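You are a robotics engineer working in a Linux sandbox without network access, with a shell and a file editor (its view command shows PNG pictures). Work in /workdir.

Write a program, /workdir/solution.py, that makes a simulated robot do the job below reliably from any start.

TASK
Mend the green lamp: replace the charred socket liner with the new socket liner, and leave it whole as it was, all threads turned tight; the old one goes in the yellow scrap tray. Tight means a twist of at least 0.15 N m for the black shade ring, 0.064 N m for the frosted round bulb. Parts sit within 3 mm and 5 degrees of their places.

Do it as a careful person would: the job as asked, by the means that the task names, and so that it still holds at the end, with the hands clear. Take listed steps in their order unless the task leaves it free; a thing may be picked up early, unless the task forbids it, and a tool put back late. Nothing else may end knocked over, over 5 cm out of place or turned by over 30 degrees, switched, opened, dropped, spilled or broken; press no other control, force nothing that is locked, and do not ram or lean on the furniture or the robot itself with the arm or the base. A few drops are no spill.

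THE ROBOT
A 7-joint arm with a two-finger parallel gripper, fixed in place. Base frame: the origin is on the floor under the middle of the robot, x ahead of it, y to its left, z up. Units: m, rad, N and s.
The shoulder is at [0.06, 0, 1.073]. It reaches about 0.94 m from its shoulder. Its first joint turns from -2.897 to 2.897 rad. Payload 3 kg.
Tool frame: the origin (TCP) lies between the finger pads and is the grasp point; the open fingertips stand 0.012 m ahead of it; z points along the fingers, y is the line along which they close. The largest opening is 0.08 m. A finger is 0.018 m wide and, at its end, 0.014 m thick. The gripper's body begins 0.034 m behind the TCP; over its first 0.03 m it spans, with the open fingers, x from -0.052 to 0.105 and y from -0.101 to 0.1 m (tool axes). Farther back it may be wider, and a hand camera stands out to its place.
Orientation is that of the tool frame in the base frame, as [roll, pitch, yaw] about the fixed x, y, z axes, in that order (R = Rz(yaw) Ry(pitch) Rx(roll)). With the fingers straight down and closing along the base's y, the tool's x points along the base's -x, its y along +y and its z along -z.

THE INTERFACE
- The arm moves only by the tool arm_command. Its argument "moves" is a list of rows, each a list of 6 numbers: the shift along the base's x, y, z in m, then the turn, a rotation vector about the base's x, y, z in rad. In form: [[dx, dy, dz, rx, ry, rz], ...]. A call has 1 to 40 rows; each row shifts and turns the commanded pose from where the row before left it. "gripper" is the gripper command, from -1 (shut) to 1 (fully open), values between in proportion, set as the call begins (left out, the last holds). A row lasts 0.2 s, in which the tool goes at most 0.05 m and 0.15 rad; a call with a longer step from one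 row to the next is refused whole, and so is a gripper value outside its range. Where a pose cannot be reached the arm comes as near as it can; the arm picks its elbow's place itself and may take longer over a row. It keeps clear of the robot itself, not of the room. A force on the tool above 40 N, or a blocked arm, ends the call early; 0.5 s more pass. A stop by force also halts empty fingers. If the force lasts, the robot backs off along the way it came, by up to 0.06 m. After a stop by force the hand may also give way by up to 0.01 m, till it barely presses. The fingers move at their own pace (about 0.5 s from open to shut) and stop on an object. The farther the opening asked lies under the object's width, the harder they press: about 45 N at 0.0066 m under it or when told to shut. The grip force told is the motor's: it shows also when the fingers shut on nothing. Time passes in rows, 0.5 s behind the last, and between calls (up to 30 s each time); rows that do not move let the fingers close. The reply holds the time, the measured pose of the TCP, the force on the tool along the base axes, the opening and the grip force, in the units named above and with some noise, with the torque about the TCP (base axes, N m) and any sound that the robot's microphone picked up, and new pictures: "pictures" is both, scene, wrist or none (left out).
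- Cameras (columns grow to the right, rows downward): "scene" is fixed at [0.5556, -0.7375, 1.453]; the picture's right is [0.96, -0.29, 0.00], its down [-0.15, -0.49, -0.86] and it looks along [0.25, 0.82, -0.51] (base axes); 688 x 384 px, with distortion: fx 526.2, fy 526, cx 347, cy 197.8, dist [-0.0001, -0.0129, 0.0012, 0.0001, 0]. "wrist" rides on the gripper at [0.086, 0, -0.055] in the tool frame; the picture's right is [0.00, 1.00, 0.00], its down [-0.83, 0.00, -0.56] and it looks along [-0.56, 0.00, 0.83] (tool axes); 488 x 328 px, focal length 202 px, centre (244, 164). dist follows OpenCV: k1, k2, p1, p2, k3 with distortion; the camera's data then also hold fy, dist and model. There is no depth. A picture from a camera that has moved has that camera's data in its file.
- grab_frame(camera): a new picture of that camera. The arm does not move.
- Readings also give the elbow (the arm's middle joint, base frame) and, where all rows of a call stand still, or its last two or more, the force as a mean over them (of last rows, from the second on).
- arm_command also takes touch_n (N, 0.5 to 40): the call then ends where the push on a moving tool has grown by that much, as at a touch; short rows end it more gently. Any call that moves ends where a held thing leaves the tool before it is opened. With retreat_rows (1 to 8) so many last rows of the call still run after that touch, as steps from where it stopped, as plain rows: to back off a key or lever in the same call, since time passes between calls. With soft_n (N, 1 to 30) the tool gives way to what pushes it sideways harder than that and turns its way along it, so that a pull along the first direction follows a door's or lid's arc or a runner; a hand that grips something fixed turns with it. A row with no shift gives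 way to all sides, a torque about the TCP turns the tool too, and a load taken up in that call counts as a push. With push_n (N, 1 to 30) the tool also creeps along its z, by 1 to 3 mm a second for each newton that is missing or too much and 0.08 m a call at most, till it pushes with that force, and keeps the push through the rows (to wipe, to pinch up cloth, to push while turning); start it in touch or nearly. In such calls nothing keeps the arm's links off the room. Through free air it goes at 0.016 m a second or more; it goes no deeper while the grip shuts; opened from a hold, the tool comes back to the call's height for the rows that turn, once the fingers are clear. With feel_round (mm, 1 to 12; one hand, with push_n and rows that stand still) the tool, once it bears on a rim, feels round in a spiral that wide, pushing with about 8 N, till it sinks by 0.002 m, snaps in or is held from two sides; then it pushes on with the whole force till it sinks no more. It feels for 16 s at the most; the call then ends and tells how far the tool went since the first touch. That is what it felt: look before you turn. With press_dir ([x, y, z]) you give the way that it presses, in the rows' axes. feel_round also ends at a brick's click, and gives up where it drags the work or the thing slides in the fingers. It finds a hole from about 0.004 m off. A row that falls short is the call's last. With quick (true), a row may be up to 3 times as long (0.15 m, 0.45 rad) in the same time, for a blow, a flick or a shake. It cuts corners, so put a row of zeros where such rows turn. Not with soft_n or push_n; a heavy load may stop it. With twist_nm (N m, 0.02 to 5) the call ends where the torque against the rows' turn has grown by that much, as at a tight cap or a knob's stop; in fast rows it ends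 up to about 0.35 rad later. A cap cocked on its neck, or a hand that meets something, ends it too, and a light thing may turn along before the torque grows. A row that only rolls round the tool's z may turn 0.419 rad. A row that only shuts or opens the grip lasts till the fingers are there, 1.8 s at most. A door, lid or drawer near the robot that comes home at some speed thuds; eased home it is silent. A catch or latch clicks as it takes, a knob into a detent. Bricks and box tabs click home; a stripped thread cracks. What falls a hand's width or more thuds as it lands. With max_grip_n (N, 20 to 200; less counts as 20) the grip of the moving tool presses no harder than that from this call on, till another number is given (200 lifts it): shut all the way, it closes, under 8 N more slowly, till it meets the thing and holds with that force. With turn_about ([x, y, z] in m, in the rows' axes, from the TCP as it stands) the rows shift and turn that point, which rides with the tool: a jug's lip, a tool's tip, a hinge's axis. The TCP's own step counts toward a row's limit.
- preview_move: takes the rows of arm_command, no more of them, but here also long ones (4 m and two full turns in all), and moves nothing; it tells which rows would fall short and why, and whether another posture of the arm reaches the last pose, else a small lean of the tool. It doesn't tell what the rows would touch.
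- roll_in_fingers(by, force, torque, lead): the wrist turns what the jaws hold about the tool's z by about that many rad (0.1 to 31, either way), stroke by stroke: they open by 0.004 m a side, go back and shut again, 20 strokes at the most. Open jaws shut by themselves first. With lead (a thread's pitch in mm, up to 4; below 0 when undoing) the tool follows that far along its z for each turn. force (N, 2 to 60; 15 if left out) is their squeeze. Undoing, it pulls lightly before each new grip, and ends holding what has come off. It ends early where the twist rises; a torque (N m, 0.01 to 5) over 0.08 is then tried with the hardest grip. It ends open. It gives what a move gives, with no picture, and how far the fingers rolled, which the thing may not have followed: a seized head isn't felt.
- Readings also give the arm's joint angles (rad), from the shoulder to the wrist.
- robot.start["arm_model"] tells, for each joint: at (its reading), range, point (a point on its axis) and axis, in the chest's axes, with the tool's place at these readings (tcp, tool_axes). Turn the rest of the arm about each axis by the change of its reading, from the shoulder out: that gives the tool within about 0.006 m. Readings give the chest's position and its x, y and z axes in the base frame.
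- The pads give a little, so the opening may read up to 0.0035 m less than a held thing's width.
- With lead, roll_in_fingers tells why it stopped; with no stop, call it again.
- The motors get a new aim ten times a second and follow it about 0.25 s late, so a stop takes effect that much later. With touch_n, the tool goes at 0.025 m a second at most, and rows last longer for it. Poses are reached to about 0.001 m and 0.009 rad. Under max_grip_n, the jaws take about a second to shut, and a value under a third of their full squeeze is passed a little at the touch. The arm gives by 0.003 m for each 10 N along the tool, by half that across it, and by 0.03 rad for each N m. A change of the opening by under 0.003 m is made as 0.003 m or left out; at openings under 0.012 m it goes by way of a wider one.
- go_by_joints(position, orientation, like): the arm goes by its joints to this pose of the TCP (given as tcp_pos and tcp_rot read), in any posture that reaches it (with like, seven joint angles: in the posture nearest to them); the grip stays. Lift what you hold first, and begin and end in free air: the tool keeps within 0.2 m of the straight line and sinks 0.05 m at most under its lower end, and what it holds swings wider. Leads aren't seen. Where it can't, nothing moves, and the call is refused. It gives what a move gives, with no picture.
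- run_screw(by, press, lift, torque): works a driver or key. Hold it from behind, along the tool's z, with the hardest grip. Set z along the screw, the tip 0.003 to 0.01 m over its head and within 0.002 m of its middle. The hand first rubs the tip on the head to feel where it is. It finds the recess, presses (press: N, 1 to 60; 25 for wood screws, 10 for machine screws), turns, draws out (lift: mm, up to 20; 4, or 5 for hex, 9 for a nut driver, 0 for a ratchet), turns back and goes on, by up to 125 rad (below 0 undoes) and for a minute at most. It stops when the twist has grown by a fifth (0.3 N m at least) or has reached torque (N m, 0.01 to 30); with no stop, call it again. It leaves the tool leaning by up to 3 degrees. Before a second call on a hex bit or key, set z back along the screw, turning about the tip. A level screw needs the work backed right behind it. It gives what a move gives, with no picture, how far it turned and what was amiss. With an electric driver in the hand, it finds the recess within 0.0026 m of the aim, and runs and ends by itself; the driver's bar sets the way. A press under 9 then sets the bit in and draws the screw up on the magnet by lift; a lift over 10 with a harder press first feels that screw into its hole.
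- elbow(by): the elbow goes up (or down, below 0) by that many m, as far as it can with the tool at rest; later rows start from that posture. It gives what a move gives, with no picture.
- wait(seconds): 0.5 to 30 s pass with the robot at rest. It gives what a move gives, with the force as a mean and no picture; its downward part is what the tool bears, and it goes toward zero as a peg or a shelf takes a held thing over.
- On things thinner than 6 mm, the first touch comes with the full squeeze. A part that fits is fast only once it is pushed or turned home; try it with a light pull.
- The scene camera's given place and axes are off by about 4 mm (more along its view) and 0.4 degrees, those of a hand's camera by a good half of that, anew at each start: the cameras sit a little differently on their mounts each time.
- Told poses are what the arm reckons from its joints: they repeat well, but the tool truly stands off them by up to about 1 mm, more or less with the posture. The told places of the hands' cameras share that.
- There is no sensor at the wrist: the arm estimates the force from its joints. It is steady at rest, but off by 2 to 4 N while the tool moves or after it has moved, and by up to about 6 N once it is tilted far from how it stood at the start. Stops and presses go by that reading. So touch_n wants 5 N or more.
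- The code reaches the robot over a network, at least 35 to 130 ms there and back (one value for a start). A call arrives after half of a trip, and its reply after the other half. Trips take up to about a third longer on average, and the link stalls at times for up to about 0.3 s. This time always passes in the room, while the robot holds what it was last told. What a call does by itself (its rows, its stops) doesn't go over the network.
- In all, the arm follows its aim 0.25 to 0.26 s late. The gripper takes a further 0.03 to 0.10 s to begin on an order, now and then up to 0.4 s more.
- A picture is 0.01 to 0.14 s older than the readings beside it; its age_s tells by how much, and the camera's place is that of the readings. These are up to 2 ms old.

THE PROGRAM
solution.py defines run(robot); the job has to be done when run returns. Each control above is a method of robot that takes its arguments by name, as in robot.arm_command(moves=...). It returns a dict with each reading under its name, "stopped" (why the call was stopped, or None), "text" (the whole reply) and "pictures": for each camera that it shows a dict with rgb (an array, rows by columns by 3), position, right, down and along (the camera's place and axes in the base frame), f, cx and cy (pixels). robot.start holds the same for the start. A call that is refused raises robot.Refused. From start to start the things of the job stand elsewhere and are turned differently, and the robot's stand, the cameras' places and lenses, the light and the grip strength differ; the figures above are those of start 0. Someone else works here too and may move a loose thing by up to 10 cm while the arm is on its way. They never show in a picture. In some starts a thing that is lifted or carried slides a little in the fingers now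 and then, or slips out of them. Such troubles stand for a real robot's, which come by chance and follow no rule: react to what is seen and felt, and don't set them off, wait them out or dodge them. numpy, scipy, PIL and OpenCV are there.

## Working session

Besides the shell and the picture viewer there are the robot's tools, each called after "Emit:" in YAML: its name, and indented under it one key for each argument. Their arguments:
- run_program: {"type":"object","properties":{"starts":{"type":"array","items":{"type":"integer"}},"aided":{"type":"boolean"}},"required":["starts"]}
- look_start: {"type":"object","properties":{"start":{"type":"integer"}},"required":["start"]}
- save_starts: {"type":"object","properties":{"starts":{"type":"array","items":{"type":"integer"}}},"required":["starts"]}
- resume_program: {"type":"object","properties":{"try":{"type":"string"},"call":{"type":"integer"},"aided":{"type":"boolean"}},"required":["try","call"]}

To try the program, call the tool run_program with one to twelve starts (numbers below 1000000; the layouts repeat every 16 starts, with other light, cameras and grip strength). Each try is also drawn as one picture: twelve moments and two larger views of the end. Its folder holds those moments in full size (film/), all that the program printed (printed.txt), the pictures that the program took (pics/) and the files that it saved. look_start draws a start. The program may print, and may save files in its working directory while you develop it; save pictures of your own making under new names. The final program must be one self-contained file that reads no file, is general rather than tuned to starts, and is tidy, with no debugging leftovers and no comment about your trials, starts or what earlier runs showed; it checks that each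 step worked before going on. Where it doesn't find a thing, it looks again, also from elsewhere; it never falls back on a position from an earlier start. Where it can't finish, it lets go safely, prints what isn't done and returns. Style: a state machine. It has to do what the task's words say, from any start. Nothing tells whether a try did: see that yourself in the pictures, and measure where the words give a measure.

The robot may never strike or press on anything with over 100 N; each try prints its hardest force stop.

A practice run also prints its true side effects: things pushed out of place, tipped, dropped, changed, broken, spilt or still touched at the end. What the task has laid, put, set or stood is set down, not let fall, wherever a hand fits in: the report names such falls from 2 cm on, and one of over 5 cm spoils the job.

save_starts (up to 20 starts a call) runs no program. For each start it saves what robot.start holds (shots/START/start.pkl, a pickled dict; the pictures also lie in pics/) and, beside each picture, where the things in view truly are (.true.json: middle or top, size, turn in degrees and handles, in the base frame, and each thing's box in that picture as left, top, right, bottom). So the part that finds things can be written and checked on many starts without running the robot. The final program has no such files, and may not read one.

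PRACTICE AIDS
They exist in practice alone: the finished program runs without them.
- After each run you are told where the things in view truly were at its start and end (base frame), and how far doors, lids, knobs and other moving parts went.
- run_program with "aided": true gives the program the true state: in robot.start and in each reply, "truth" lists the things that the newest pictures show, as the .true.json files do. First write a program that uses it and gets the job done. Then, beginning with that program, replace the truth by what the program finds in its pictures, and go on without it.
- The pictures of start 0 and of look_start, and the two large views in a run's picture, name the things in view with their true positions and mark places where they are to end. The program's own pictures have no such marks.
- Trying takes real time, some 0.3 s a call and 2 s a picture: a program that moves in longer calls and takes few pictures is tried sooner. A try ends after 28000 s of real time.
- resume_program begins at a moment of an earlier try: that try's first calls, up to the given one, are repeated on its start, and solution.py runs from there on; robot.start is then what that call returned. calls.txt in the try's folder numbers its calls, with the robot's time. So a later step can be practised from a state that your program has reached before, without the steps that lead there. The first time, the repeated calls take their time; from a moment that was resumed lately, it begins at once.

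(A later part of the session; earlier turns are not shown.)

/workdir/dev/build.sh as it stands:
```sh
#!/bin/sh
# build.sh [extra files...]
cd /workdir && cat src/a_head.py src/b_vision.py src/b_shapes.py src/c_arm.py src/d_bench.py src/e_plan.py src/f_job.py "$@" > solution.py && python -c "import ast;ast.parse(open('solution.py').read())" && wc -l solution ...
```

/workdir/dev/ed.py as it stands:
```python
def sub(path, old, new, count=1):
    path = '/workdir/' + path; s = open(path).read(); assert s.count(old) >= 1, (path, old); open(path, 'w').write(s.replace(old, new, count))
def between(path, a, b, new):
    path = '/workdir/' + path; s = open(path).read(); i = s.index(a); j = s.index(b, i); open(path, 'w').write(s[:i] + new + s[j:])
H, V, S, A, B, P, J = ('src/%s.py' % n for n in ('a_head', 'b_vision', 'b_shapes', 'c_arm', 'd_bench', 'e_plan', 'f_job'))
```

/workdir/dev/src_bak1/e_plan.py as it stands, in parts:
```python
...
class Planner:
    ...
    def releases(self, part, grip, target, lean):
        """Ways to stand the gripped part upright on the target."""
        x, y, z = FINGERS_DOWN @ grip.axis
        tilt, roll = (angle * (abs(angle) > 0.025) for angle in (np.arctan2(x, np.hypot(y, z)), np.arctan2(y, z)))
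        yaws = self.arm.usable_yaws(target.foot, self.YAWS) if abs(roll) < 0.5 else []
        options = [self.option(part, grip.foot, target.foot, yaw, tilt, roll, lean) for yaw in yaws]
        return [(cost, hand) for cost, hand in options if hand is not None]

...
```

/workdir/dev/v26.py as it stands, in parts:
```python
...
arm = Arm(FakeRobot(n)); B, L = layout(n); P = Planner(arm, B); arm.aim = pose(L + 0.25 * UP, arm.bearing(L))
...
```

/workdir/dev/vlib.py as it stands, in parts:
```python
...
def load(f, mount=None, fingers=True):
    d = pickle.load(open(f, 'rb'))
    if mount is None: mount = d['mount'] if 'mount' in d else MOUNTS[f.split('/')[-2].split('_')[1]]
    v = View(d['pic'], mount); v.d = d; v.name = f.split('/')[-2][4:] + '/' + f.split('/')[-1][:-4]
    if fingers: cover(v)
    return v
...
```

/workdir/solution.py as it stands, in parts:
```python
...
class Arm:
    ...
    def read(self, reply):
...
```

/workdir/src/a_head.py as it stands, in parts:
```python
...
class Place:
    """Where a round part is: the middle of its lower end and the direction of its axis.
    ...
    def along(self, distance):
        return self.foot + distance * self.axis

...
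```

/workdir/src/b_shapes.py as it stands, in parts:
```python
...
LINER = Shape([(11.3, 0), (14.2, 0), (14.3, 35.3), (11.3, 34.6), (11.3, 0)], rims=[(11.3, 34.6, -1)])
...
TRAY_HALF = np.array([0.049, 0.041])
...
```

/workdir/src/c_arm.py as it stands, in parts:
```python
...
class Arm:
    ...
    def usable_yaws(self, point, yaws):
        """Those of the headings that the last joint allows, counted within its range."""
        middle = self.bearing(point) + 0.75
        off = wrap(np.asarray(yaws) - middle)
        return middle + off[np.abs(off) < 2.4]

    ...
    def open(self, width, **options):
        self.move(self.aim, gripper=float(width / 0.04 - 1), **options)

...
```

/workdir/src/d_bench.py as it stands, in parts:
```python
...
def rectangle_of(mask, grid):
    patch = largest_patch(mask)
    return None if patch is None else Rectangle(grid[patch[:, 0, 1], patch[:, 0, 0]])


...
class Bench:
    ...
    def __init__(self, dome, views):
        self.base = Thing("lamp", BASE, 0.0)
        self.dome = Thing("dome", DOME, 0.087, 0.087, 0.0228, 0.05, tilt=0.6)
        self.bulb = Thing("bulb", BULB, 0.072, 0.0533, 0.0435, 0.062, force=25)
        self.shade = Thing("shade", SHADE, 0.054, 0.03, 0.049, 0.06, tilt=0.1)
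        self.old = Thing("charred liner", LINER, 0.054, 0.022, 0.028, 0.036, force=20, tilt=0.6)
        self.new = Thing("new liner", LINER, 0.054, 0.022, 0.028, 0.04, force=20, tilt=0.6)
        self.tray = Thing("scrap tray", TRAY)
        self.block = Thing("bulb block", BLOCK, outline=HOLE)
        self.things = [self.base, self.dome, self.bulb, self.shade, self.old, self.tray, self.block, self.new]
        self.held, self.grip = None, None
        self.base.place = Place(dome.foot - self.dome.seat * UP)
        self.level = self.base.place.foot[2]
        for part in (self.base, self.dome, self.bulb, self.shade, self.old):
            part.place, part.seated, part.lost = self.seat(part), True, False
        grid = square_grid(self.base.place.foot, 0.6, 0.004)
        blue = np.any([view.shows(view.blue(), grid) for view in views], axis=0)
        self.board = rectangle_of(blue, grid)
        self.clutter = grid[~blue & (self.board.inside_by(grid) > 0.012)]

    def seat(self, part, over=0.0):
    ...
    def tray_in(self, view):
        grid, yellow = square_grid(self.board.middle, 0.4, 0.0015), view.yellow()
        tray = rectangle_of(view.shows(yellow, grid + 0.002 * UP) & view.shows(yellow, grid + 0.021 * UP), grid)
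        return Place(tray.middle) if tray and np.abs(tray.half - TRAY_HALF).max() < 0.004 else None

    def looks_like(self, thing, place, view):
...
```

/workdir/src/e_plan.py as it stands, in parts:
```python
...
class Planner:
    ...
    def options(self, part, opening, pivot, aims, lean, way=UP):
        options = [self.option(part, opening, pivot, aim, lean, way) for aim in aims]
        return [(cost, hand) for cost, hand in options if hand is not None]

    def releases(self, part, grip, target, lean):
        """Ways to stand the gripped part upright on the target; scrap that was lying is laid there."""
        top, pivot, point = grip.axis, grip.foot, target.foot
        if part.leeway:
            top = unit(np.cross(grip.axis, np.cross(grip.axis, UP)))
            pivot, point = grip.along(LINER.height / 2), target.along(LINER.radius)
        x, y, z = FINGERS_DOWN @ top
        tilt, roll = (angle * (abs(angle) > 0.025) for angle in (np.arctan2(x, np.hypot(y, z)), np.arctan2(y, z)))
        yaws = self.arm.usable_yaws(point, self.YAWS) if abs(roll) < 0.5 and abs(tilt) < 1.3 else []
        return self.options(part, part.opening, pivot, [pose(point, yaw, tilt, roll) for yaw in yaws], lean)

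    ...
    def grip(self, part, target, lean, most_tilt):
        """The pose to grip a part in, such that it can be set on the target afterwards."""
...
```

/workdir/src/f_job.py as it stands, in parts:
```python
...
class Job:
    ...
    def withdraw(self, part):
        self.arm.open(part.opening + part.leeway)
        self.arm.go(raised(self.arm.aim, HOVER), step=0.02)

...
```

```bash
cd /workdir; cat > dev/queue.json <<'E'
[{"run":"089_start71","look":23},
 {"run":"089_start64","look":21,"slips":[0.03]},
 {"run":"089_start64","look":21,"slips":[0.045]},
 {"run":"089_start64","look":21,"slips":[0.09]},
 {"run":"089_start64","look":21,"slips":[0.115]}]
E
sh dev/build.sh dev/hook.py dev/resume.py
```

```text
1473 solution.py
```

Emit:
resume_program:
  try: "089_start71"
  call: 82
  aided: true

```text
start 71: the program ran to its end; ended at 684 s after 148 calls; force stops 0; side effects: lp scrap is still touched; picture: runs/094_start71/film.png
truly, at the start (base frame, m): new socket liner middle [0.414, 0.41, 0.768], turned 144.0 degrees; green enamel shade middle [0.495, 0.368, 0.831], turned -45.0 degrees; opal lamp dome middle [0.495, 0.368, 0.886], turned -45.0 degrees; yellow scrap tray top [0.642, 0.206, 0.755], turned 45.0 degrees; yellow scrap tray middle [0.642, 0.206, 0.762], turned -45.0 degrees
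truly, at the end (base frame, m): new socket liner middle [0.414, 0.41, 0.768], turned 144.0 degrees; green enamel shade middle [0.542, 0.51, 0.777], turned -45.0 degrees; opal lamp dome middle [0.393, 0.533, 0.798], turned -45.0 degrees; brass socket shell middle [0.542, 0.51, 0.77], turned -45.0 degrees; black shade ring middle [0.542, 0.51, 0.772], turned -45.0 degrees; frosted round bulb middle [0.558, 0.269, 0.789], turned 134.0 degrees; charred socket liner middle [0.635, 0.27, 1.064], turned -28.0 degrees; yellow scrap tray top [0.637, 0.27, 1.05], turned 83.0 degrees; yellow scrap tray middle [0.637, 0.27, 1.057], turned -7.0 degrees; brown lamp plug middle [0.64, 0.353, 0.758], turned 45.0 degrees; brown lamp cord middle [0.685, 0.336, 0.754]; green lamp base middle [0.495, 0.368, 0.795], turned -45.0 degrees; lamp repair board middle [0.541, 0.428, 0.754], turned -45.0 degrees
CASE {'run': '089_start71', 'look': 23}
t=228  searched charred liner: [0.589 0.265 0.86 ] -> [0.584 0.352 0.764] lean 1.51
t=329 Trying to put the charred liner in the scrap tray: the charred liner is nowhere to be seen
Trying to put the charred liner in the scrap tray: the charred liner is nowhere to be seen
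Trying to put the charred liner in the scrap tray: the charred liner is nowhere to be seen
Trying to put the charred liner in the scrap tray: the charred liner is nowhere to be seen
Trying to put the charred liner in the scrap tray: the charred liner is nowhere to be seen
Trying to put the charred liner in the scrap tray: the charred liner is nowhere to be seen
Not done: put the charred liner in the scrap tray; fit the new liner; put the shell back, with shade and ring; press the shell home and tighten the ring; screw the bulb in tight; put the dome back; check the lamp and the tray
t=684 calls 148 pics 66
```

Emit:
resume_program:
  try: "089_start64"
  call: 76
  aided: true

```text
start 64: the program ran to its end; ended at 269 s after 29 calls; force stops 0; side effects: none; picture: runs/095_start64/film.png
truly, at the start (base frame, m): new socket liner middle [0.552, 0.433, 0.768], turned 11.0 degrees; green enamel shade middle [0.636, 0.297, 0.831], turned -45.0 degrees; opal lamp dome middle [0.636, 0.297, 0.886], turned -45.0 degrees; yellow scrap tray top [0.784, 0.136, 0.755], turned 45.0 degrees
truly, at the end (base frame, m): new socket liner middle [0.552, 0.433, 0.768], turned 11.0 degrees; green enamel shade middle [0.682, 0.441, 0.777], turned -45.0 degrees; opal lamp dome middle [0.569, 0.553, 0.798], turned -45.0 degrees; brass socket shell middle [0.682, 0.441, 0.77], turned -45.0 degrees; black shade ring middle [0.682, 0.441, 0.772], turned -45.0 degrees; frosted round bulb middle [0.699, 0.199, 0.789], turned -1.0 degrees; charred socket liner middle [0.786, 0.136, 0.769], turned -173.0 degrees; yellow scrap tray top [0.784, 0.136, 0.755], turned 45.0 degrees; yellow scrap tray middle [0.784, 0.136, 0.762], turned -45.0 degrees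; brown lamp cord middle [0.826, 0.265, 0.754]; brown lamp plug middle [0.781, 0.282, 0.758], turned 45.0 degrees; green lamp base middle [0.636, 0.297, 0.795], turned -45.0 degrees; lamp repair board middle [0.682, 0.357, 0.754], turned -45.0 degrees; lamp leaflet middle [1.113, -0.017, 0.873], turned -59.0 degrees
CASE {'run': '089_start64', 'look': 21, 'slips': [0.03]}
LANDED charred socket liner [0.096 0.068 0.014] tilt 90 hand [ 0.035 -0.002]
t=218 Trying to put the charred liner in the scrap tray: a move was stopped: the held thing left the tool (emulated)
t=236 old_liner_out searched charred liner: [0.661 0.269 0.86 ] -> [0.764 0.262 0.762] lean 1.55
The lamp is mended, and the charred liner is in the scrap tray.
t=269 calls 29 pics 7
```

Emit:
resume_program:
  try: "089_start64"
  call: 76
  aided: true

```text
start 64: the program ran to its end; ended at 255 s after 27 calls; force stops 0; side effects: none; picture: runs/096_start64/film.png
truly, at the start (base frame, m): new socket liner middle [0.552, 0.433, 0.768], turned 11.0 degrees; green enamel shade middle [0.636, 0.297, 0.831], turned -45.0 degrees; opal lamp dome middle [0.636, 0.297, 0.886], turned -45.0 degrees; yellow scrap tray top [0.784, 0.136, 0.755], turned 45.0 degrees
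truly, at the end (base frame, m): new socket liner middle [0.552, 0.433, 0.768], turned 11.0 degrees; green enamel shade middle [0.682, 0.441, 0.777], turned -45.0 degrees; opal lamp dome middle [0.569, 0.553, 0.798], turned -45.0 degrees; brass socket shell middle [0.682, 0.441, 0.77], turned -45.0 degrees; black shade ring middle [0.682, 0.441, 0.772], turned -45.0 degrees; frosted round bulb middle [0.699, 0.199, 0.789], turned -1.0 degrees; charred socket liner middle [0.781, 0.135, 0.769], turned -165.0 degrees; yellow scrap tray top [0.784, 0.136, 0.755], turned 45.0 degrees; yellow scrap tray middle [0.784, 0.136, 0.762], turned -45.0 degrees; brown lamp cord middle [0.826, 0.265, 0.754]; brown lamp plug middle [0.781, 0.282, 0.758], turned 45.0 degrees; green lamp base middle [0.636, 0.297, 0.795], turned -45.0 degrees; lamp repair board middle [0.682, 0.357, 0.754], turned -45.0 degrees; lamp leaflet middle [1.113, -0.017, 0.873], turned -59.0 degrees
CASE {'run': '089_start64', 'look': 21, 'slips': [0.045]}
LANDED charred socket liner [0.098 0.031 0.014] tilt 90 hand [ 0.05  -0.003]
t=218 Trying to put the charred liner in the scrap tray: a move was stopped: the held thing left the tool (emulated)
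t=223 old_liner_out searched charred liner: [0.671 0.259 0.859] -> [0.726 0.266 0.763] lean 1.54
The lamp is mended, and the charred liner is in the scrap tray.
t=255 calls 27 pics 6
```

Emit:
resume_program:
  try: "089_start64"
  call: 76
  aided: true

```text
start 64: the program ran to its end; ended at 261 s after 27 calls; force stops 0; side effects: none; picture: runs/097_start64/film.png
truly, at the start (base frame, m): new socket liner middle [0.552, 0.433, 0.768], turned 11.0 degrees; green enamel shade middle [0.636, 0.297, 0.831], turned -45.0 degrees; opal lamp dome middle [0.636, 0.297, 0.886], turned -45.0 degrees; yellow scrap tray top [0.784, 0.136, 0.755], turned 45.0 degrees
truly, at the end (base frame, m): new socket liner middle [0.552, 0.433, 0.768], turned 11.0 degrees; green enamel shade middle [0.682, 0.441, 0.777], turned -45.0 degrees; opal lamp dome middle [0.569, 0.553, 0.798], turned -45.0 degrees; brass socket shell middle [0.682, 0.441, 0.77], turned -45.0 degrees; black shade ring middle [0.682, 0.441, 0.772], turned -45.0 degrees; frosted round bulb middle [0.699, 0.199, 0.789], turned -1.0 degrees; charred socket liner middle [0.786, 0.137, 0.769], turned -173.0 degrees; yellow scrap tray top [0.784, 0.136, 0.755], turned 45.0 degrees; yellow scrap tray middle [0.784, 0.136, 0.762], turned -45.0 degrees; brown lamp cord middle [0.826, 0.265, 0.754]; brown lamp plug middle [0.781, 0.282, 0.758], turned 45.0 degrees; green lamp base middle [0.636, 0.297, 0.795], turned -45.0 degrees; lamp repair board middle [0.682, 0.357, 0.754], turned -45.0 degrees; lamp leaflet middle [1.113, -0.017, 0.873], turned -59.0 degrees
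CASE {'run': '089_start64', 'look': 21, 'slips': [0.09]}
LANDED charred socket liner [0.115 0.056 0.014] tilt 90 hand [ 0.095 -0.005]
t=219 Trying to put the charred liner in the scrap tray: a move was stopped: the held thing left the tool (emulated)
t=231 old_liner_out searched charred liner: [0.701 0.225 0.859] -> [0.757 0.273 0.763] lean 1.60
The lamp is mended, and the charred liner is in the scrap tray.
t=261 calls 27 pics 6
```

Emit:
resume_program:
  try: "089_start64"
  call: 76
  aided: true

```text
start 64: the program ran to its end; ended at 273 s after 31 calls; force stops 0; side effects: none; picture: runs/098_start64/film.png
truly, at the start (base frame, m): new socket liner middle [0.552, 0.433, 0.768], turned 11.0 degrees; green enamel shade middle [0.636, 0.297, 0.831], turned -45.0 degrees; opal lamp dome middle [0.636, 0.297, 0.886], turned -45.0 degrees; yellow scrap tray top [0.784, 0.136, 0.755], turned 45.0 degrees
truly, at the end (base frame, m): new socket liner middle [0.552, 0.433, 0.768], turned 11.0 degrees; green enamel shade middle [0.682, 0.441, 0.777], turned -45.0 degrees; opal lamp dome middle [0.569, 0.553, 0.798], turned -45.0 degrees; brass socket shell middle [0.682, 0.441, 0.77], turned -45.0 degrees; black shade ring middle [0.682, 0.441, 0.772], turned -45.0 degrees; frosted round bulb middle [0.699, 0.199, 0.789], turned -1.0 degrees; charred socket liner middle [0.802, 0.132, 0.769], turned 172.0 degrees; yellow scrap tray top [0.784, 0.136, 0.755], turned 45.0 degrees; yellow scrap tray middle [0.784, 0.136, 0.762], turned -45.0 degrees; brown lamp plug middle [0.781, 0.282, 0.758], turned 45.0 degrees; brown lamp cord middle [0.826, 0.265, 0.754]; green lamp base middle [0.636, 0.297, 0.795], turned -45.0 degrees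; lamp repair board middle [0.682, 0.357, 0.754], turned -45.0 degrees
CASE {'run': '089_start64', 'look': 21, 'slips': [0.115]}
LANDED charred socket liner [0.054 0.047 0.014] tilt 90 hand [ 0.12  -0.006]
t=219 Trying to put the charred liner in the scrap tray: a move was stopped: the held thing left the tool (emulated)
t=237 old_liner_out searched charred liner: [0.718 0.207 0.86 ] -> [0.712 0.31  0.765] lean 1.54
t=273 old_liner_out searched charred liner: [0.783 0.152 0.774] -> [0.808 0.147 0.763] lean 1.54
The lamp is mended, and the charred liner is in the scrap tray.
t=273 calls 31 pics 8
```

```bash
cd /workdir/runs; for r in 094_start71 095_start64 096_start64 097_start64 098_start64; do grep "look.*grip" $r/log.txt | cut -c1-130; done; sed -n '/found/,/SEARCH/p' 094_start71/log.txt | head -14 | cut -c1-150; python - <<'E'
import pickle,glob
d=pickle.load(open(glob.glob('/workdir/runs/094_start71/03*.pkl')[0],'rb'))
for n,t in d['truth'].items():
    if 'tray' in n: print(n,t)
E
```

```text
  255   look 05 #13 [0.575, 0.338, 0.826, -0.857, 0.299, 0.004] w 0.0342 grip [ 6.5 17.   5.6] [-0.252 -0.966  0.06 ]
  258   look 06 #15 [0.644, 0.203, 0.831, -1.18, -0.003, -0.053] w 0.0342 grip [ 6.5 17.   5.6] [-0.252 -0.966  0.06 ]
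  258   look 05 #21 [0.752, 0.277, 0.828, 0.367, -0.004, -0.009] w 0.0343 grip [ -4.6 -17.    7. ] [ 0.259  0.966 -0.002]
  261   look 06 #23 [0.784, 0.134, 0.831, 0.137, -0.0, -0.005] w 0.0343 grip [ -4.6 -17.    7. ] [ 0.259  0.966 -0.002]
  244   look 04 #19 [0.728, 0.247, 0.829, 0.512, -0.309, -0.002] w 0.034 grip [-6.6 17.   5.9] [ 0.257 -0.965  0.045]
  246   look 05 #21 [0.782, 0.133, 0.831, 0.262, -0.002, -0.046] w 0.034 grip [-6.6 17.   5.9] [ 0.257 -0.965  0.045]
  250   look 04 #19 [0.759, 0.254, 0.826, 0.133, -0.108, -0.001] w 0.034 grip [-0.7 17.6  6.8] [-0.001 -1.     0.008]
  253   look 05 #21 [0.783, 0.134, 0.832, 0.126, -0.004, 0.002] w 0.034 grip [-0.7 17.6  6.8] [-0.001 -1.     0.008]
  252   look 05 #21 [0.708, 0.291, 0.826, -0.501, 0.299, 0.006] w 0.0343 grip [ 6.5 17.   5.6] [-0.252 -0.966  0.06 ]
  256   look 06 #23 [0.786, 0.134, 0.831, -0.129, -0.005, -0.054] w 0.0343 grip [ 6.5 17.   5.6] [-0.252 -0.966  0.06 ]
  228   found [0.584 0.352 0.764]
  228 SURVEY #3
  228   mount [ 0.6 -0.4  2.6  0.7  0.5 -0.1] lamp [0.4947 0.367  0.7509] | scrap tray [ 0.219 -0.01   0.751] | bulb block [ 0.114 -0.025  0.751] | ne
  228 DOME_OFF #3
  228 BULB_OUT #3
  228 SHADE_OFF #3
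  228 OLD_LINER_OUT #3
  237   look 03 #5 [0.575, 0.337, 0.828, 2.083, -0.199, -0.001] w 0.052
  237     review charred liner | err base [-0.3, -1.0, -0.1] old [8.8, 14.1, 17.9] tilt 90
  246   look 04 #8 [0.574, 0.338, 0.827, -0.831, 0.299, 0.005] w 0.052
  246     review charred liner | err base [-0.3, -1.0, -0.1] old [10.3, 13.8, 17.4] tilt 90
  255   look 05 #13 [0.575, 0.338, 0.826, -0.857, 0.299, 0.004] w 0.0342 grip [ 6.5 17.   5.6] [-0.252 -0.966  0.06 ]
  255     review None | err base [-0.3, -1.0, -0.1] old [13.2, 11.6, 16.3] tilt 90
  258   look 06 #15 [0.644, 0.203, 0.831, -1.18, -0.003, -0.053] w 0.0342 grip [ 6.5 17.   5.6] [-0.252 -0.966  0.06 ]
yellow scrap tray {'name': 'yellow scrap tray', 'centre': [0.642, 0.206, 0.762], 'size': [0.1, 0.084, 0.022], 'yaw': -45.0, 'tilt': 0, 'foot_top_z': [0.751, 0.773]}
```

```bash
cd /workdir/runs/094_start71; python - <<'E'
import pickle,glob,cv2,numpy as np
ims=[cv2.convertScaleAbs(pickle.load(open(glob.glob('%02d_*.pkl'%k)[0],'rb'))['pic']['rgb'][:,:,::-1],alpha=1.4) for k in (4,5,6,7)]
cv2.imwrite('/workdir/dev/v.png',np.vstack([np.hstack(ims[:2]),np.hstack(ims[2:])]))
E
```

```text
(no output)
```

View /workdir/dev/v.png

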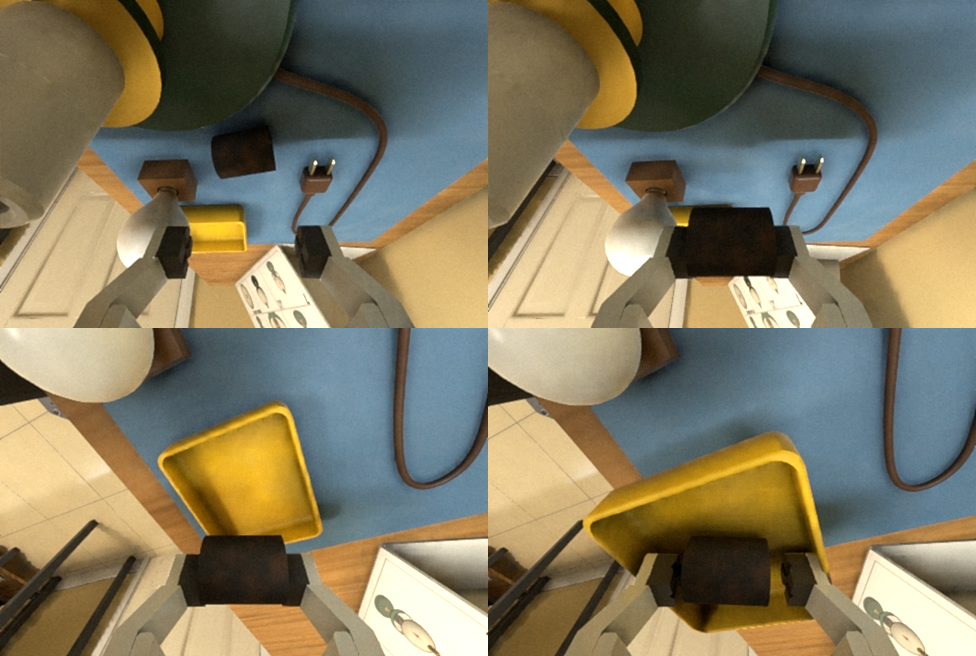

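```bash
cd /workdir/dev; cat > e35.py <<'E'
from ed import *
sub(P, '''        """Ways to stand the gripped part upright on the target; scrap that was lying is laid there."""
        top, pivot, point = grip.axis, grip.foot, target.foot
''', '''        """Ways to stand the gripped part upright on the target.
        Scrap that was lying is laid in the tray, with the fingers opening along its length."""
        top, pivot, point, yaws = grip.axis, grip.foot, target.foot, self.YAWS
''')
sub(P, '''target.along(LINER.radius)
''', '''target.along(LINER.radius)
            yaws = yaws[np.abs(np.sin(yaws - self.bench.tray_yaw)) < 0.5]
''')
sub(P, 'yaws = self.arm.usable_yaws(point, self.YAWS) if abs(roll)', 'yaws = self.arm.usable_yaws(point, yaws) if abs(roll)')
sub(B, '''        return Place(tray.middle) if tray and np.abs(tray.half - TRAY_HALF).max() < 0.004 else None
''', '''        if tray is None or np.abs(tray.half - TRAY_HALF).max() > 0.004:
            return None
        self.tray_yaw = tray.yaw
        return Place(tray.middle)
''')
sub(B, '''        self.board = rectangle_of(blue, grid)
''', '''        self.board = rectangle_of(blue, grid)
        self.tray_yaw = self.board.yaw
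''')
sub(J, 'self.arm.open(part.opening + part.leeway)', 'self.arm.open(self.arm.width + 0.007 if part.leeway else part.opening)')
E
python e35.py; python v26.py 1003 & python v26.py 1007; wait; cd ..; cat > dev/queue.json <<'E'
[{"run":"089_start71","look":23, "until":"check"},
 {"run":"089_start69","look":21,"slips":[0.03], "until":"check"}]
E
sed -i "s/^        def g(job):\n//" dev/hook.py; grep "look.*grip" runs/089_start69/log.txt | cut -c1-40; sh dev/build.sh dev/hook.py dev/resume.py
```

```text
1007 40 {'later': 6, 'now': 33, 'off 0': 8, 'off 15': 7, 'off 30': 6, 'off 45': 6, 'off 60': 2, 'off 75': 7, 'off 90': 3} time max 1.2 mean 0.6
1003 40 {'later': 4, 'now': 16, 'off 0': 2, 'off 15': 3, 'off 30': 2, 'off 45': 4, 'off 60': 2, 'off 75': 4, 'off 90': 3} time max 0.7 mean 0.5
   38   look 09 #24 [0.672, 0.474, 0.98,
   43   look 10 #26 [0.652, 0.624, 0.891
  144   look 13 #40 [0.672, 0.472, 0.946
  156   look 14 #43 [0.736, 0.376, 0.861
  183   look 17 #61 [0.671, 0.474, 0.894
  189   look 18 #63 [0.468, 0.693, 0.836
  212   look 21 #76 [0.671, 0.474, 0.882
  216   look 22 #78 [0.818, 0.312, 0.832
  239   look 25 #92 [0.509, 0.594, 0.829
  243   look 26 #94 [0.671, 0.474, 0.883
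  266   look 29 #109 [0.469, 0.692, 0.83
  271   look 30 #111 [0.671, 0.473, 0.88
  336   look 36 #150 [0.735, 0.376, 0.86
  340   look 37 #152 [0.671, 0.474, 0.93
  444   look 40 #179 [0.652, 0.625, 0.89
  448   look 41 #181 [0.671, 0.475, 0.98
1479 solution.py
```

Emit:
resume_program:
  try: "089_start71"
  call: 82
  aided: true

```text
start 71: the program ran to its end; ended at 506 s after 121 calls; force stops 0; side effects: none; picture: runs/099_start71/film.png
truly, at the start (base frame, m): new socket liner middle [0.414, 0.41, 0.768], turned 144.0 degrees; green enamel shade middle [0.495, 0.368, 0.831], turned -45.0 degrees; opal lamp dome middle [0.495, 0.368, 0.886], turned -45.0 degrees; yellow scrap tray top [0.642, 0.206, 0.755], turned 45.0 degrees; yellow scrap tray middle [0.642, 0.206, 0.762], turned -45.0 degrees
truly, at the end (base frame, m): green enamel shade middle [0.495, 0.368, 0.831], turned -57.0 degrees; opal lamp dome middle [0.496, 0.369, 0.886], turned -45.0 degrees; charred socket liner middle [0.639, 0.205, 0.769], turned 27.0 degrees; yellow scrap tray top [0.642, 0.206, 0.755], turned 45.0 degrees; green lamp base middle [0.495, 0.368, 0.795], turned -45.0 degrees; yellow scrap tray middle [0.642, 0.206, 0.762], turned -45.0 degrees; brown lamp plug middle [0.64, 0.353, 0.758], turned 45.0 degrees; lamp repair board middle [0.541, 0.428, 0.754], turned -45.0 degrees; brown lamp cord middle [0.685, 0.336, 0.754]
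CASE {'run': '089_start71', 'look': 23, 'until': 'check'}
t=227  searched charred liner: [0.589 0.265 0.86 ] -> [0.584 0.351 0.764] lean 1.51
The lamp is mended, and the charred liner is in the scrap tray.
t=506 calls 121 pics 26
```

```bash
cd /workdir; sh dev/build.sh; awk 'length>120{print FILENAME": "FNR": "length}' solution.py; python -m pyflakes solution.py 2>&1 | head; python - <<'E'
import ast,re
s=open('/workdir/solution.py').read(); t=ast.parse(s)
names=[n.name for n in ast.walk(t) if isinstance(n,(ast.FunctionDef,ast.ClassDef))]+[x.id for n in t.body if isinstance(n,ast.Assign) for tt in n.targets for x in ast.walk(tt) if isinstance(x,ast.Name)]
attrs={n.attr for n in ast.walk(t) if isinstance(n,ast.Attribute) and isinstance(n.ctx,ast.Store)}
print([n for n in set(names)|attrs if len(re.findall(r'\b'+n+r'\b',s))<2])
E
grep -n "pictures" solution.py; cat dev/../runs/089_start67/log.txt | sed -n '/DOME_ON/,$p' | cut -c1-160
```

```text
1355 solution.py
python3.13: No module named pyflakes
['run']
5:their outlines to the wrist camera's pictures. Lengths are in m, those of the outlines in mm.
181:# ---------------------------------------------------------------- pictures
415:        pictures = options.pop("pictures", None)
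417:            if pictures and first + 40 >= len(rows):
418:                options["pictures"] = pictures
786:        """Look for a lost thing in these pictures: back on the lamp, or anywhere on the board."""
978:        view = View(self.robot.grab_frame(camera="wrist")["pictures"]["wrist"], self.mount)
1205:        board = board_in(View(self.robot.grab_frame(camera="scene")["pictures"]["scene"]), level)
  447 DOME_ON #180
  450   look 39 #182 [0.499, 0.551, 0.893, 1.177, 0.002, -0.002] w 0.0495
  450     review dome | err base [1.0, -0.0, 0.4] dome [1.7, -0.8, 0.7]
  458       #186 arm_ [0.4992, 0.551, 0.8921] -1.967 w 0.0 F [0.4, 0.9, -0.2] Mz -0.02 stopped in row 4: the held thing left the tool; the commanded po
  458   SETBACK a move was stopped: stopped in row 4: the held thing left the tool; the commanded pose is now the measured one
  459       #187 wait [0.4992, 0.551, 0.892] -1.965 w 0.0 F [0.2, 0.8, -0.2] Mz 0.06 
  462   look 40 #190 [0.5, 0.551, 0.947, 1.177, 0.005, -0.002] w 0.012
  462   SEARCH dome [0.499 0.551 0.805]
  462       match dome 0.00 [0. 0. 0.] lean 0.000
  462   found [0.498 0.552 0.751]
  462 DOME_ON #190
  466   look 41 #192 [0.499, 0.552, 0.893, 1.177, 0.004, -0.002] w 0.0499
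  466     review dome | err base [1.0, -0.0, 0.4] dome [1.1, -0.9, 0.5]
  474   look 42 #197 [0.498, 0.552, 0.893, 1.177, 0.004, -0.002] w 0.0225 grip [ 0.3 -0.1 86.8] [-0.004  0.001 -1.   ]
  474     review None | err base [1.0, -0.0, 0.4] dome [0.8, -0.6, 0.6]
  479   look 43 #199 [0.532, 0.332, 0.98, 1.178, 0.004, -0.002] w 0.0223 grip [ 0.5  0.1 86.9] [-0.006  0.    -1.   ]
  479     review lamp | err base [1.0, -0.0, 0.4] dome [1.0, -0.7, 0.1]
  484       #201 arm_ [0.5323, 0.3325, 0.9252] -1.965 w 0.0223 F [0.9, 0.0, -0.6] Mz 0.13 stopped in row 14: the force on the tool changed by as much as w
  486       #202 arm_ [0.5324, 0.3326, 0.9252] -1.965 w 0.0223 F [0.2, -0.2, -0.3] Mz 0.1 stopped in row 2: the force on the tool changed by as much as wa
  488   look 44 #205 [0.532, 0.332, 0.98, 1.177, 0.003, -0.004] w 0.0504
  488     review dome | err base [1.0, -0.0, 0.4] dome [0.5, -1.0, 0.4]
  488 CHECK #205
  491   look 45 #207 [0.549, 0.221, 1.041, 0.794, 0.004, 0.002] w 0.0504
  491     review lamp | err base [0.8, -1.1, 0.4]
```

```bash
cd /workdir/dev; cat > e36.py <<'E'
from ed import *
sub(A, '''        pictures = options.pop("pictures", None)
''', '')
sub(A, '''            if pictures and first + 40 >= len(rows):
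                options["pictures"] = pictures
''', '')
E
python e36.py; cd ..; sh dev/build.sh; cp solution.py dev/final_v1.py
```

```text
1352 solution.py
```

Emit:
run_program:
  starts: [77,78,79,80,81,82,83,84,85,86,87,88]

```text
start 77: the program ran to its end; ended at 469 s after 189 calls; force stops 0; side effects: none; picture: runs/100_start77/film.png
truly, at the start (base frame, m): new socket liner middle [0.449, 0.504, 0.768], turned 28.0 degrees; green enamel shade middle [0.601, 0.403, 0.831], turned -45.0 degrees; opal lamp dome middle [0.601, 0.403, 0.886], turned -45.0 degrees; yellow scrap tray top [0.748, 0.242, 0.755], turned 45.0 degrees
truly, at the end (base frame, m): green enamel shade middle [0.601, 0.403, 0.831], turned -59.0 degrees; opal lamp dome middle [0.601, 0.403, 0.886], turned -45.0 degrees; charred socket liner middle [0.749, 0.242, 0.772], turned -44.0 degrees; yellow scrap tray top [0.748, 0.242, 0.755], turned 45.0 degrees; green lamp base middle [0.601, 0.403, 0.795], turned -45.0 degrees; yellow scrap tray middle [0.748, 0.242, 0.762], turned -45.0 degrees; brown lamp plug middle [0.746, 0.388, 0.758], turned 45.0 degrees; lamp repair board middle [0.647, 0.463, 0.754], turned -45.0 degrees; brown lamp cord middle [0.791, 0.371, 0.754]
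The lamp is mended, and the charred liner is in the scrap tray.

start 78: the program ran to its end; ended at 471 s after 191 calls; force stops 0; side effects: none; picture: runs/100_start78/film.png
truly, at the start (base frame, m): new socket liner middle [0.615, 0.56, 0.768], turned -141.0 degrees; green enamel shade middle [0.672, 0.474, 0.831], turned -45.0 degrees; opal lamp dome middle [0.672, 0.474, 0.886], turned -45.0 degrees; yellow scrap tray top [0.819, 0.312, 0.755], turned 45.0 degrees
truly, at the end (base frame, m): green enamel shade middle [0.672, 0.474, 0.831], turned -57.0 degrees; opal lamp dome middle [0.673, 0.474, 0.886], turned -45.0 degrees; charred socket liner middle [0.819, 0.311, 0.772], turned -51.0 degrees; yellow scrap tray top [0.819, 0.312, 0.755], turned 45.0 degrees; green lamp base middle [0.672, 0.474, 0.795], turned -46.0 degrees; yellow scrap tray middle [0.819, 0.312, 0.762], turned -45.0 degrees; brown lamp plug middle [0.817, 0.459, 0.758], turned 45.0 degrees; lamp repair board middle [0.718, 0.534, 0.754], turned -45.0 degrees; brown lamp cord middle [0.862, 0.442, 0.754]
The lamp is mended, and the charred liner is in the scrap tray.

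start 79: the program ran to its end; ended at 451 s after 186 calls; force stops 0; side effects: none; picture: runs/100_start79/film.png
truly, at the start (base frame, m): new socket liner middle [0.506, 0.619, 0.768], turned -64.0 degrees; green enamel shade middle [0.636, 0.509, 0.831], turned -45.0 degrees; opal lamp dome middle [0.636, 0.509, 0.886], turned -45.0 degrees; yellow scrap tray top [0.783, 0.348, 0.755], turned 45.0 degrees
truly, at the end (base frame, m): green enamel shade middle [0.636, 0.509, 0.831], turned -53.0 degrees; opal lamp dome middle [0.635, 0.509, 0.886], turned -45.0 degrees; charred socket liner middle [0.783, 0.347, 0.772], turned -45.0 degrees; yellow scrap tray top [0.784, 0.348, 0.755], turned 45.0 degrees; green lamp base middle [0.636, 0.509, 0.795], turned -46.0 degrees; yellow scrap tray middle [0.784, 0.348, 0.762], turned -45.0 degrees; brown lamp plug middle [0.781, 0.495, 0.758], turned 45.0 degrees; lamp repair board middle [0.682, 0.569, 0.754], turned -45.0 degrees; brown lamp cord middle [0.826, 0.477, 0.754]
The lamp is mended, and the charred liner is in the scrap tray.

start 80: the program ran to its end; ended at 432 s after 178 calls; force stops 0; side effects: none; picture: runs/100_start80/film.png
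truly, at the start (base frame, m): new socket liner middle [0.552, 0.433, 0.768], turned 11.0 degrees; green enamel shade middle [0.636, 0.297, 0.831], turned -45.0 degrees; opal lamp dome middle [0.636, 0.297, 0.886], turned -45.0 degrees; yellow scrap tray top [0.783, 0.136, 0.755], turned 45.0 degrees
truly, at the end (base frame, m): green enamel shade middle [0.636, 0.297, 0.831], turned -53.0 degrees; opal lamp dome middle [0.435, 0.475, 0.798], turned -51.0 degrees; brass socket shell middle [0.636, 0.297, 0.825], turned -53.0 degrees; black shade ring middle [0.636, 0.297, 0.827], turned -60.0 degrees; frosted round bulb middle [0.636, 0.297, 0.861], turned 64.0 degrees; charred socket liner middle [0.783, 0.136, 0.772], turned -45.0 degrees; yellow scrap tray top [0.784, 0.136, 0.755], turned 45.0 degrees; green lamp base middle [0.636, 0.297, 0.795], turned -45.0 degrees; yellow scrap tray middle [0.784, 0.136, 0.762], turned -45.0 degrees; brown lamp plug middle [0.781, 0.282, 0.758], turned 45.0 degrees; lamp repair board middle [0.682, 0.357, 0.754], turned -45.0 degrees; brown lamp cord middle [0.826, 0.265, 0.754]
Trying to put the dome back: a move was stopped: stopped in row 5: the held thing left the tool; the commanded pose is now the measured one
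The lamp is mended, and the charred liner is in the scrap tray.

start 81: the program ran to its end; ended at 474 s after 195 calls; force stops 0; side effects: none; picture: runs/100_start81/film.png
truly, at the start (base frame, m): new socket liner middle [0.553, 0.484, 0.768], turned -175.0 degrees; green enamel shade middle [0.601, 0.332, 0.831], turned -45.0 degrees; opal lamp dome middle [0.601, 0.332, 0.886], turned -45.0 degrees; yellow scrap tray top [0.748, 0.171, 0.755], turned 45.0 degrees
truly, at the end (base frame, m): green enamel shade middle [0.601, 0.332, 0.831], turned -63.0 degrees; opal lamp dome middle [0.602, 0.333, 0.886], turned -39.0 degrees; charred socket liner middle [0.748, 0.171, 0.772], turned -46.0 degrees; yellow scrap tray top [0.748, 0.171, 0.755], turned 45.0 degrees; green lamp base middle [0.601, 0.332, 0.795], turned -46.0 degrees; yellow scrap tray middle [0.748, 0.171, 0.762], turned -45.0 degrees; brown lamp plug middle [0.746, 0.318, 0.758], turned 45.0 degrees; lamp repair board middle [0.647, 0.392, 0.754], turned -45.0 degrees; brown lamp cord middle [0.791, 0.3, 0.754]
Trying to put the dome back: a move was stopped: stopped in row 5: the held thing left the tool; the commanded pose is now the measured one
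The lamp is mended, and the charred liner is in the scrap tray.

start 82: the program ran to its end; ended at 441 s after 177 calls; force stops 0; side effects: none; picture: runs/100_start82/film.png
truly, at the start (base frame, m): new socket liner middle [0.566, 0.47, 0.768], turned -62.0 degrees; green enamel shade middle [0.636, 0.368, 0.831], turned -45.0 degrees; opal lamp dome middle [0.636, 0.368, 0.886], turned -45.0 degrees; yellow scrap tray top [0.783, 0.206, 0.755], turned 45.0 degrees
truly, at the end (base frame, m): green enamel shade middle [0.637, 0.368, 0.831], turned -47.0 degrees; opal lamp dome middle [0.638, 0.368, 0.886], turned -45.0 degrees; charred socket liner middle [0.784, 0.206, 0.772], turned -44.0 degrees; yellow scrap tray top [0.784, 0.206, 0.755], turned 45.0 degrees; green lamp base middle [0.637, 0.368, 0.795], turned -45.0 degrees; yellow scrap tray middle [0.784, 0.206, 0.762], turned -45.0 degrees; brown lamp plug middle [0.781, 0.353, 0.758], turned 45.0 degrees; lamp repair board middle [0.682, 0.428, 0.754], turned -45.0 degrees; brown lamp cord middle [0.826, 0.336, 0.754]
The lamp is mended, and the charred liner is in the scrap tray.

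start 83: the program ran to its end; ended at 451 s after 181 calls; force stops 0; side effects: none; picture: runs/100_start83/film.png
truly, at the start (base frame, m): new socket liner middle [0.507, 0.429, 0.768], turned -43.0 degrees; green enamel shade middle [0.53, 0.332, 0.831], turned -45.0 degrees; opal lamp dome middle [0.53, 0.332, 0.886], turned -45.0 degrees; yellow scrap tray top [0.677, 0.171, 0.755], turned 45.0 degrees
truly, at the end (base frame, m): green enamel shade middle [0.531, 0.332, 0.831], turned -56.0 degrees; opal lamp dome middle [0.531, 0.333, 0.886], turned -45.0 degrees; charred socket liner middle [0.678, 0.172, 0.772], turned -44.0 degrees; yellow scrap tray top [0.678, 0.171, 0.755], turned 45.0 degrees; green lamp base middle [0.531, 0.332, 0.795], turned -47.0 degrees; yellow scrap tray middle [0.678, 0.171, 0.762], turned -45.0 degrees; brown lamp plug middle [0.675, 0.318, 0.758], turned 45.0 degrees; lamp repair board middle [0.576, 0.392, 0.754], turned -45.0 degrees; brown lamp cord middle [0.721, 0.3, 0.754]
The lamp is mended, and the charred liner is in the scrap tray.

start 84: the program ran to its end; ended at 473 s after 188 calls; force stops 0; side effects: none; picture: runs/100_start84/film.png
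truly, at the start (base frame, m): new socket liner middle [0.504, 0.606, 0.768], turned -11.0 degrees; green enamel shade middle [0.636, 0.509, 0.831], turned -45.0 degrees; opal lamp dome middle [0.636, 0.509, 0.886], turned -45.0 degrees; yellow scrap tray top [0.783, 0.348, 0.755], turned 45.0 degrees
truly, at the end (base frame, m): green enamel shade middle [0.637, 0.509, 0.831], turned -61.0 degrees; opal lamp dome middle [0.636, 0.51, 0.886], turned -45.0 degrees; charred socket liner middle [0.784, 0.347, 0.772], turned -45.0 degrees; yellow scrap tray top [0.784, 0.348, 0.755], turned 45.0 degrees; green lamp base middle [0.637, 0.509, 0.795], turned -48.0 degrees; yellow scrap tray middle [0.784, 0.348, 0.762], turned -45.0 degrees; brown lamp plug middle [0.781, 0.495, 0.758], turned 45.0 degrees; lamp repair board middle [0.682, 0.569, 0.754], turned -45.0 degrees; brown lamp cord middle [0.827, 0.476, 0.754]
The lamp is mended, and the charred liner is in the scrap tray.

start 85: the program ran to its end; ended at 456 s after 188 calls; force stops 0; side effects: none; picture: runs/100_start85/film.png
truly, at the start (base frame, m): new socket liner middle [0.51, 0.595, 0.768], turned -80.0 degrees; green enamel shade middle [0.672, 0.474, 0.831], turned -45.0 degrees; opal lamp dome middle [0.672, 0.474, 0.886], turned -45.0 degrees; yellow scrap tray top [0.819, 0.312, 0.755], turned 45.0 degrees
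truly, at the end (base frame, m): green enamel shade middle [0.672, 0.474, 0.831], turned -50.0 degrees; opal lamp dome middle [0.673, 0.474, 0.886], turned -45.0 degrees; charred socket liner middle [0.819, 0.312, 0.772], turned -44.0 degrees; yellow scrap tray top [0.819, 0.312, 0.755], turned 45.0 degrees; green lamp base middle [0.672, 0.474, 0.795], turned -46.0 degrees; yellow scrap tray middle [0.819, 0.312, 0.762], turned -45.0 degrees; brown lamp plug middle [0.816, 0.459, 0.758], turned 45.0 degrees; lamp repair board middle [0.718, 0.534, 0.754], turned -45.0 degrees; brown lamp cord middle [0.862, 0.442, 0.754]
The lamp is mended, and the charred liner is in the scrap tray.

start 86: the program ran to its end; ended at 457 s after 196 calls; force stops 0; side effects: none; picture: runs/100_start86/film.png
truly, at the start (base frame, m): new socket liner middle [0.516, 0.429, 0.768], turned 114.0 degrees; green enamel shade middle [0.601, 0.332, 0.831], turned -45.0 degrees; opal lamp dome middle [0.601, 0.332, 0.886], turned -45.0 degrees; yellow scrap tray top [0.748, 0.171, 0.755], turned 45.0 degrees
truly, at the end (base frame, m): green enamel shade middle [0.602, 0.332, 0.831], turned -52.0 degrees; opal lamp dome middle [0.603, 0.333, 0.886], turned -47.0 degrees; charred socket liner middle [0.749, 0.172, 0.772], turned -45.0 degrees; yellow scrap tray top [0.748, 0.171, 0.755], turned 45.0 degrees; green lamp base middle [0.602, 0.332, 0.795], turned -47.0 degrees; yellow scrap tray middle [0.748, 0.171, 0.762], turned -45.0 degrees; brown lamp plug middle [0.746, 0.318, 0.758], turned 45.0 degrees; lamp repair board middle [0.647, 0.392, 0.754], turned -45.0 degrees; brown lamp cord middle [0.791, 0.3, 0.754]
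The lamp is mended, and the charred liner is in the scrap tray.

start 87: the program ran to its end; ended at 436 s after 187 calls; force stops 0; side effects: none; picture: runs/100_start87/film.png
truly, at the start (base frame, m): new socket liner middle [0.414, 0.41, 0.768], turned 144.0 degrees; green enamel shade middle [0.495, 0.368, 0.831], turned -45.0 degrees; opal lamp dome middle [0.495, 0.368, 0.886], turned -45.0 degrees; brass socket shell middle [0.495, 0.368, 0.825], turned -45.0 degrees; yellow scrap tray top [0.642, 0.206, 0.755], turned 45.0 degrees
truly, at the end (base frame, m): green enamel shade middle [0.495, 0.368, 0.831], turned -53.0 degrees; opal lamp dome middle [0.495, 0.368, 0.886], turned -45.0 degrees; brass socket shell middle [0.495, 0.368, 0.825], turned -53.0 degrees; charred socket liner middle [0.643, 0.206, 0.772], turned -45.0 degrees; yellow scrap tray top [0.642, 0.206, 0.755], turned 45.0 degrees; green lamp base middle [0.495, 0.368, 0.795], turned -50.0 degrees; yellow scrap tray middle [0.642, 0.206, 0.762], turned -45.0 degrees; brown lamp plug middle [0.64, 0.353, 0.758], turned 45.0 degrees; lamp repair board middle [0.541, 0.428, 0.754], turned -45.0 degrees; brown lamp cord middle [0.686, 0.334, 0.754]
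The lamp is mended, and the charred liner is in the scrap tray.

start 88: the program ran to its end; ended at 460 s after 195 calls; force stops 0; side effects: none; picture: runs/100_start88/film.png
truly, at the start (base frame, m): new socket liner middle [0.442, 0.358, 0.757], turned -72.0 degrees; green enamel shade middle [0.601, 0.332, 0.831], turned -45.0 degrees; opal lamp dome middle [0.601, 0.332, 0.886], turned -45.0 degrees; yellow scrap tray top [0.748, 0.171, 0.755], turned 45.0 degrees
truly, at the end (base frame, m): green enamel shade middle [0.601, 0.332, 0.831], turned -49.0 degrees; opal lamp dome middle [0.602, 0.332, 0.886], turned -44.0 degrees; charred socket liner middle [0.749, 0.171, 0.772], turned -45.0 degrees; yellow scrap tray top [0.748, 0.171, 0.755], turned 45.0 degrees; green lamp base middle [0.601, 0.332, 0.795], turned -46.0 degrees; yellow scrap tray middle [0.748, 0.171, 0.762], turned -45.0 degrees; brown lamp plug middle [0.746, 0.318, 0.758], turned 45.0 degrees; lamp repair board middle [0.647, 0.392, 0.754], turned -45.0 degrees; brown lamp cord middle [0.791, 0.3, 0.754]
Trying to put the dome back: a move was stopped: stopped in row 5: the held thing left the tool; the commanded pose is now the measured one
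The lamp is mended, and the charred liner is in the scrap tray.
```

```bash
cd /workdir/runs/100_start80; tail -22 calls.txt | tr '\n' ';'; ls pics | tail -12; ls pics | wc -l; cat pics/$(ls pics | grep json | tail -1) | head -c 600; python - <<'E'
import glob,cv2,numpy as np
fs=sorted(glob.glob('pics/*wrist.png'))[-6:]
ims=[cv2.convertScaleAbs(cv2.imread(f),alpha=1.2) for f in fs]
for im,f in zip(ims,fs): cv2.putText(im,f,(3,14),0,0.5,(0,0,255),1)
cv2.imwrite('/workdir/dev/v.png',np.vstack([np.hstack(ims[:3]),np.hstack(ims[3:])]))
E
```

```text
157 402.2 s arm_command;158 403.3 s arm_command;159 404.5 s arm_command;160 405.6 s arm_command;161 406.8 s arm_command;162 407.9 s arm_command;163 408.9 s arm_command;164 410.1 s arm_command;165 411.4 s arm_command;166 411.5 s grab_frame;167 415.7 s arm_command;168 415.7 s grab_frame;169 416.8 s arm_command;170 419.8 s arm_command;171 421.4 s arm_command;172 423.1 s arm_command;173 424.6 s wait;174 425.8 s arm_command;175 427.3 s arm_command;176 427.4 s grab_frame;177 431.6 s arm_command;178 431.6 s grab_frame;167_wrist.json
167_wrist.png
170_wrist.json
170_wrist.png
190_wrist.json
190_wrist.png
193_wrist.json
193_wrist.png
201_wrist.json
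201_wrist.png
203_wrist.json
203_wrist.png
86
{"position": [0.5924, 0.1248, 1.0964], "right": [-0.7055, 0.7087, -0.0022], "down": [0.5867, 0.5859, 0.559], "along": [0.3974, 0.3931, -0.8292], "f": 202.4, "cx": 244.0, "cy": 164.0, "age_s": 0.09}
```

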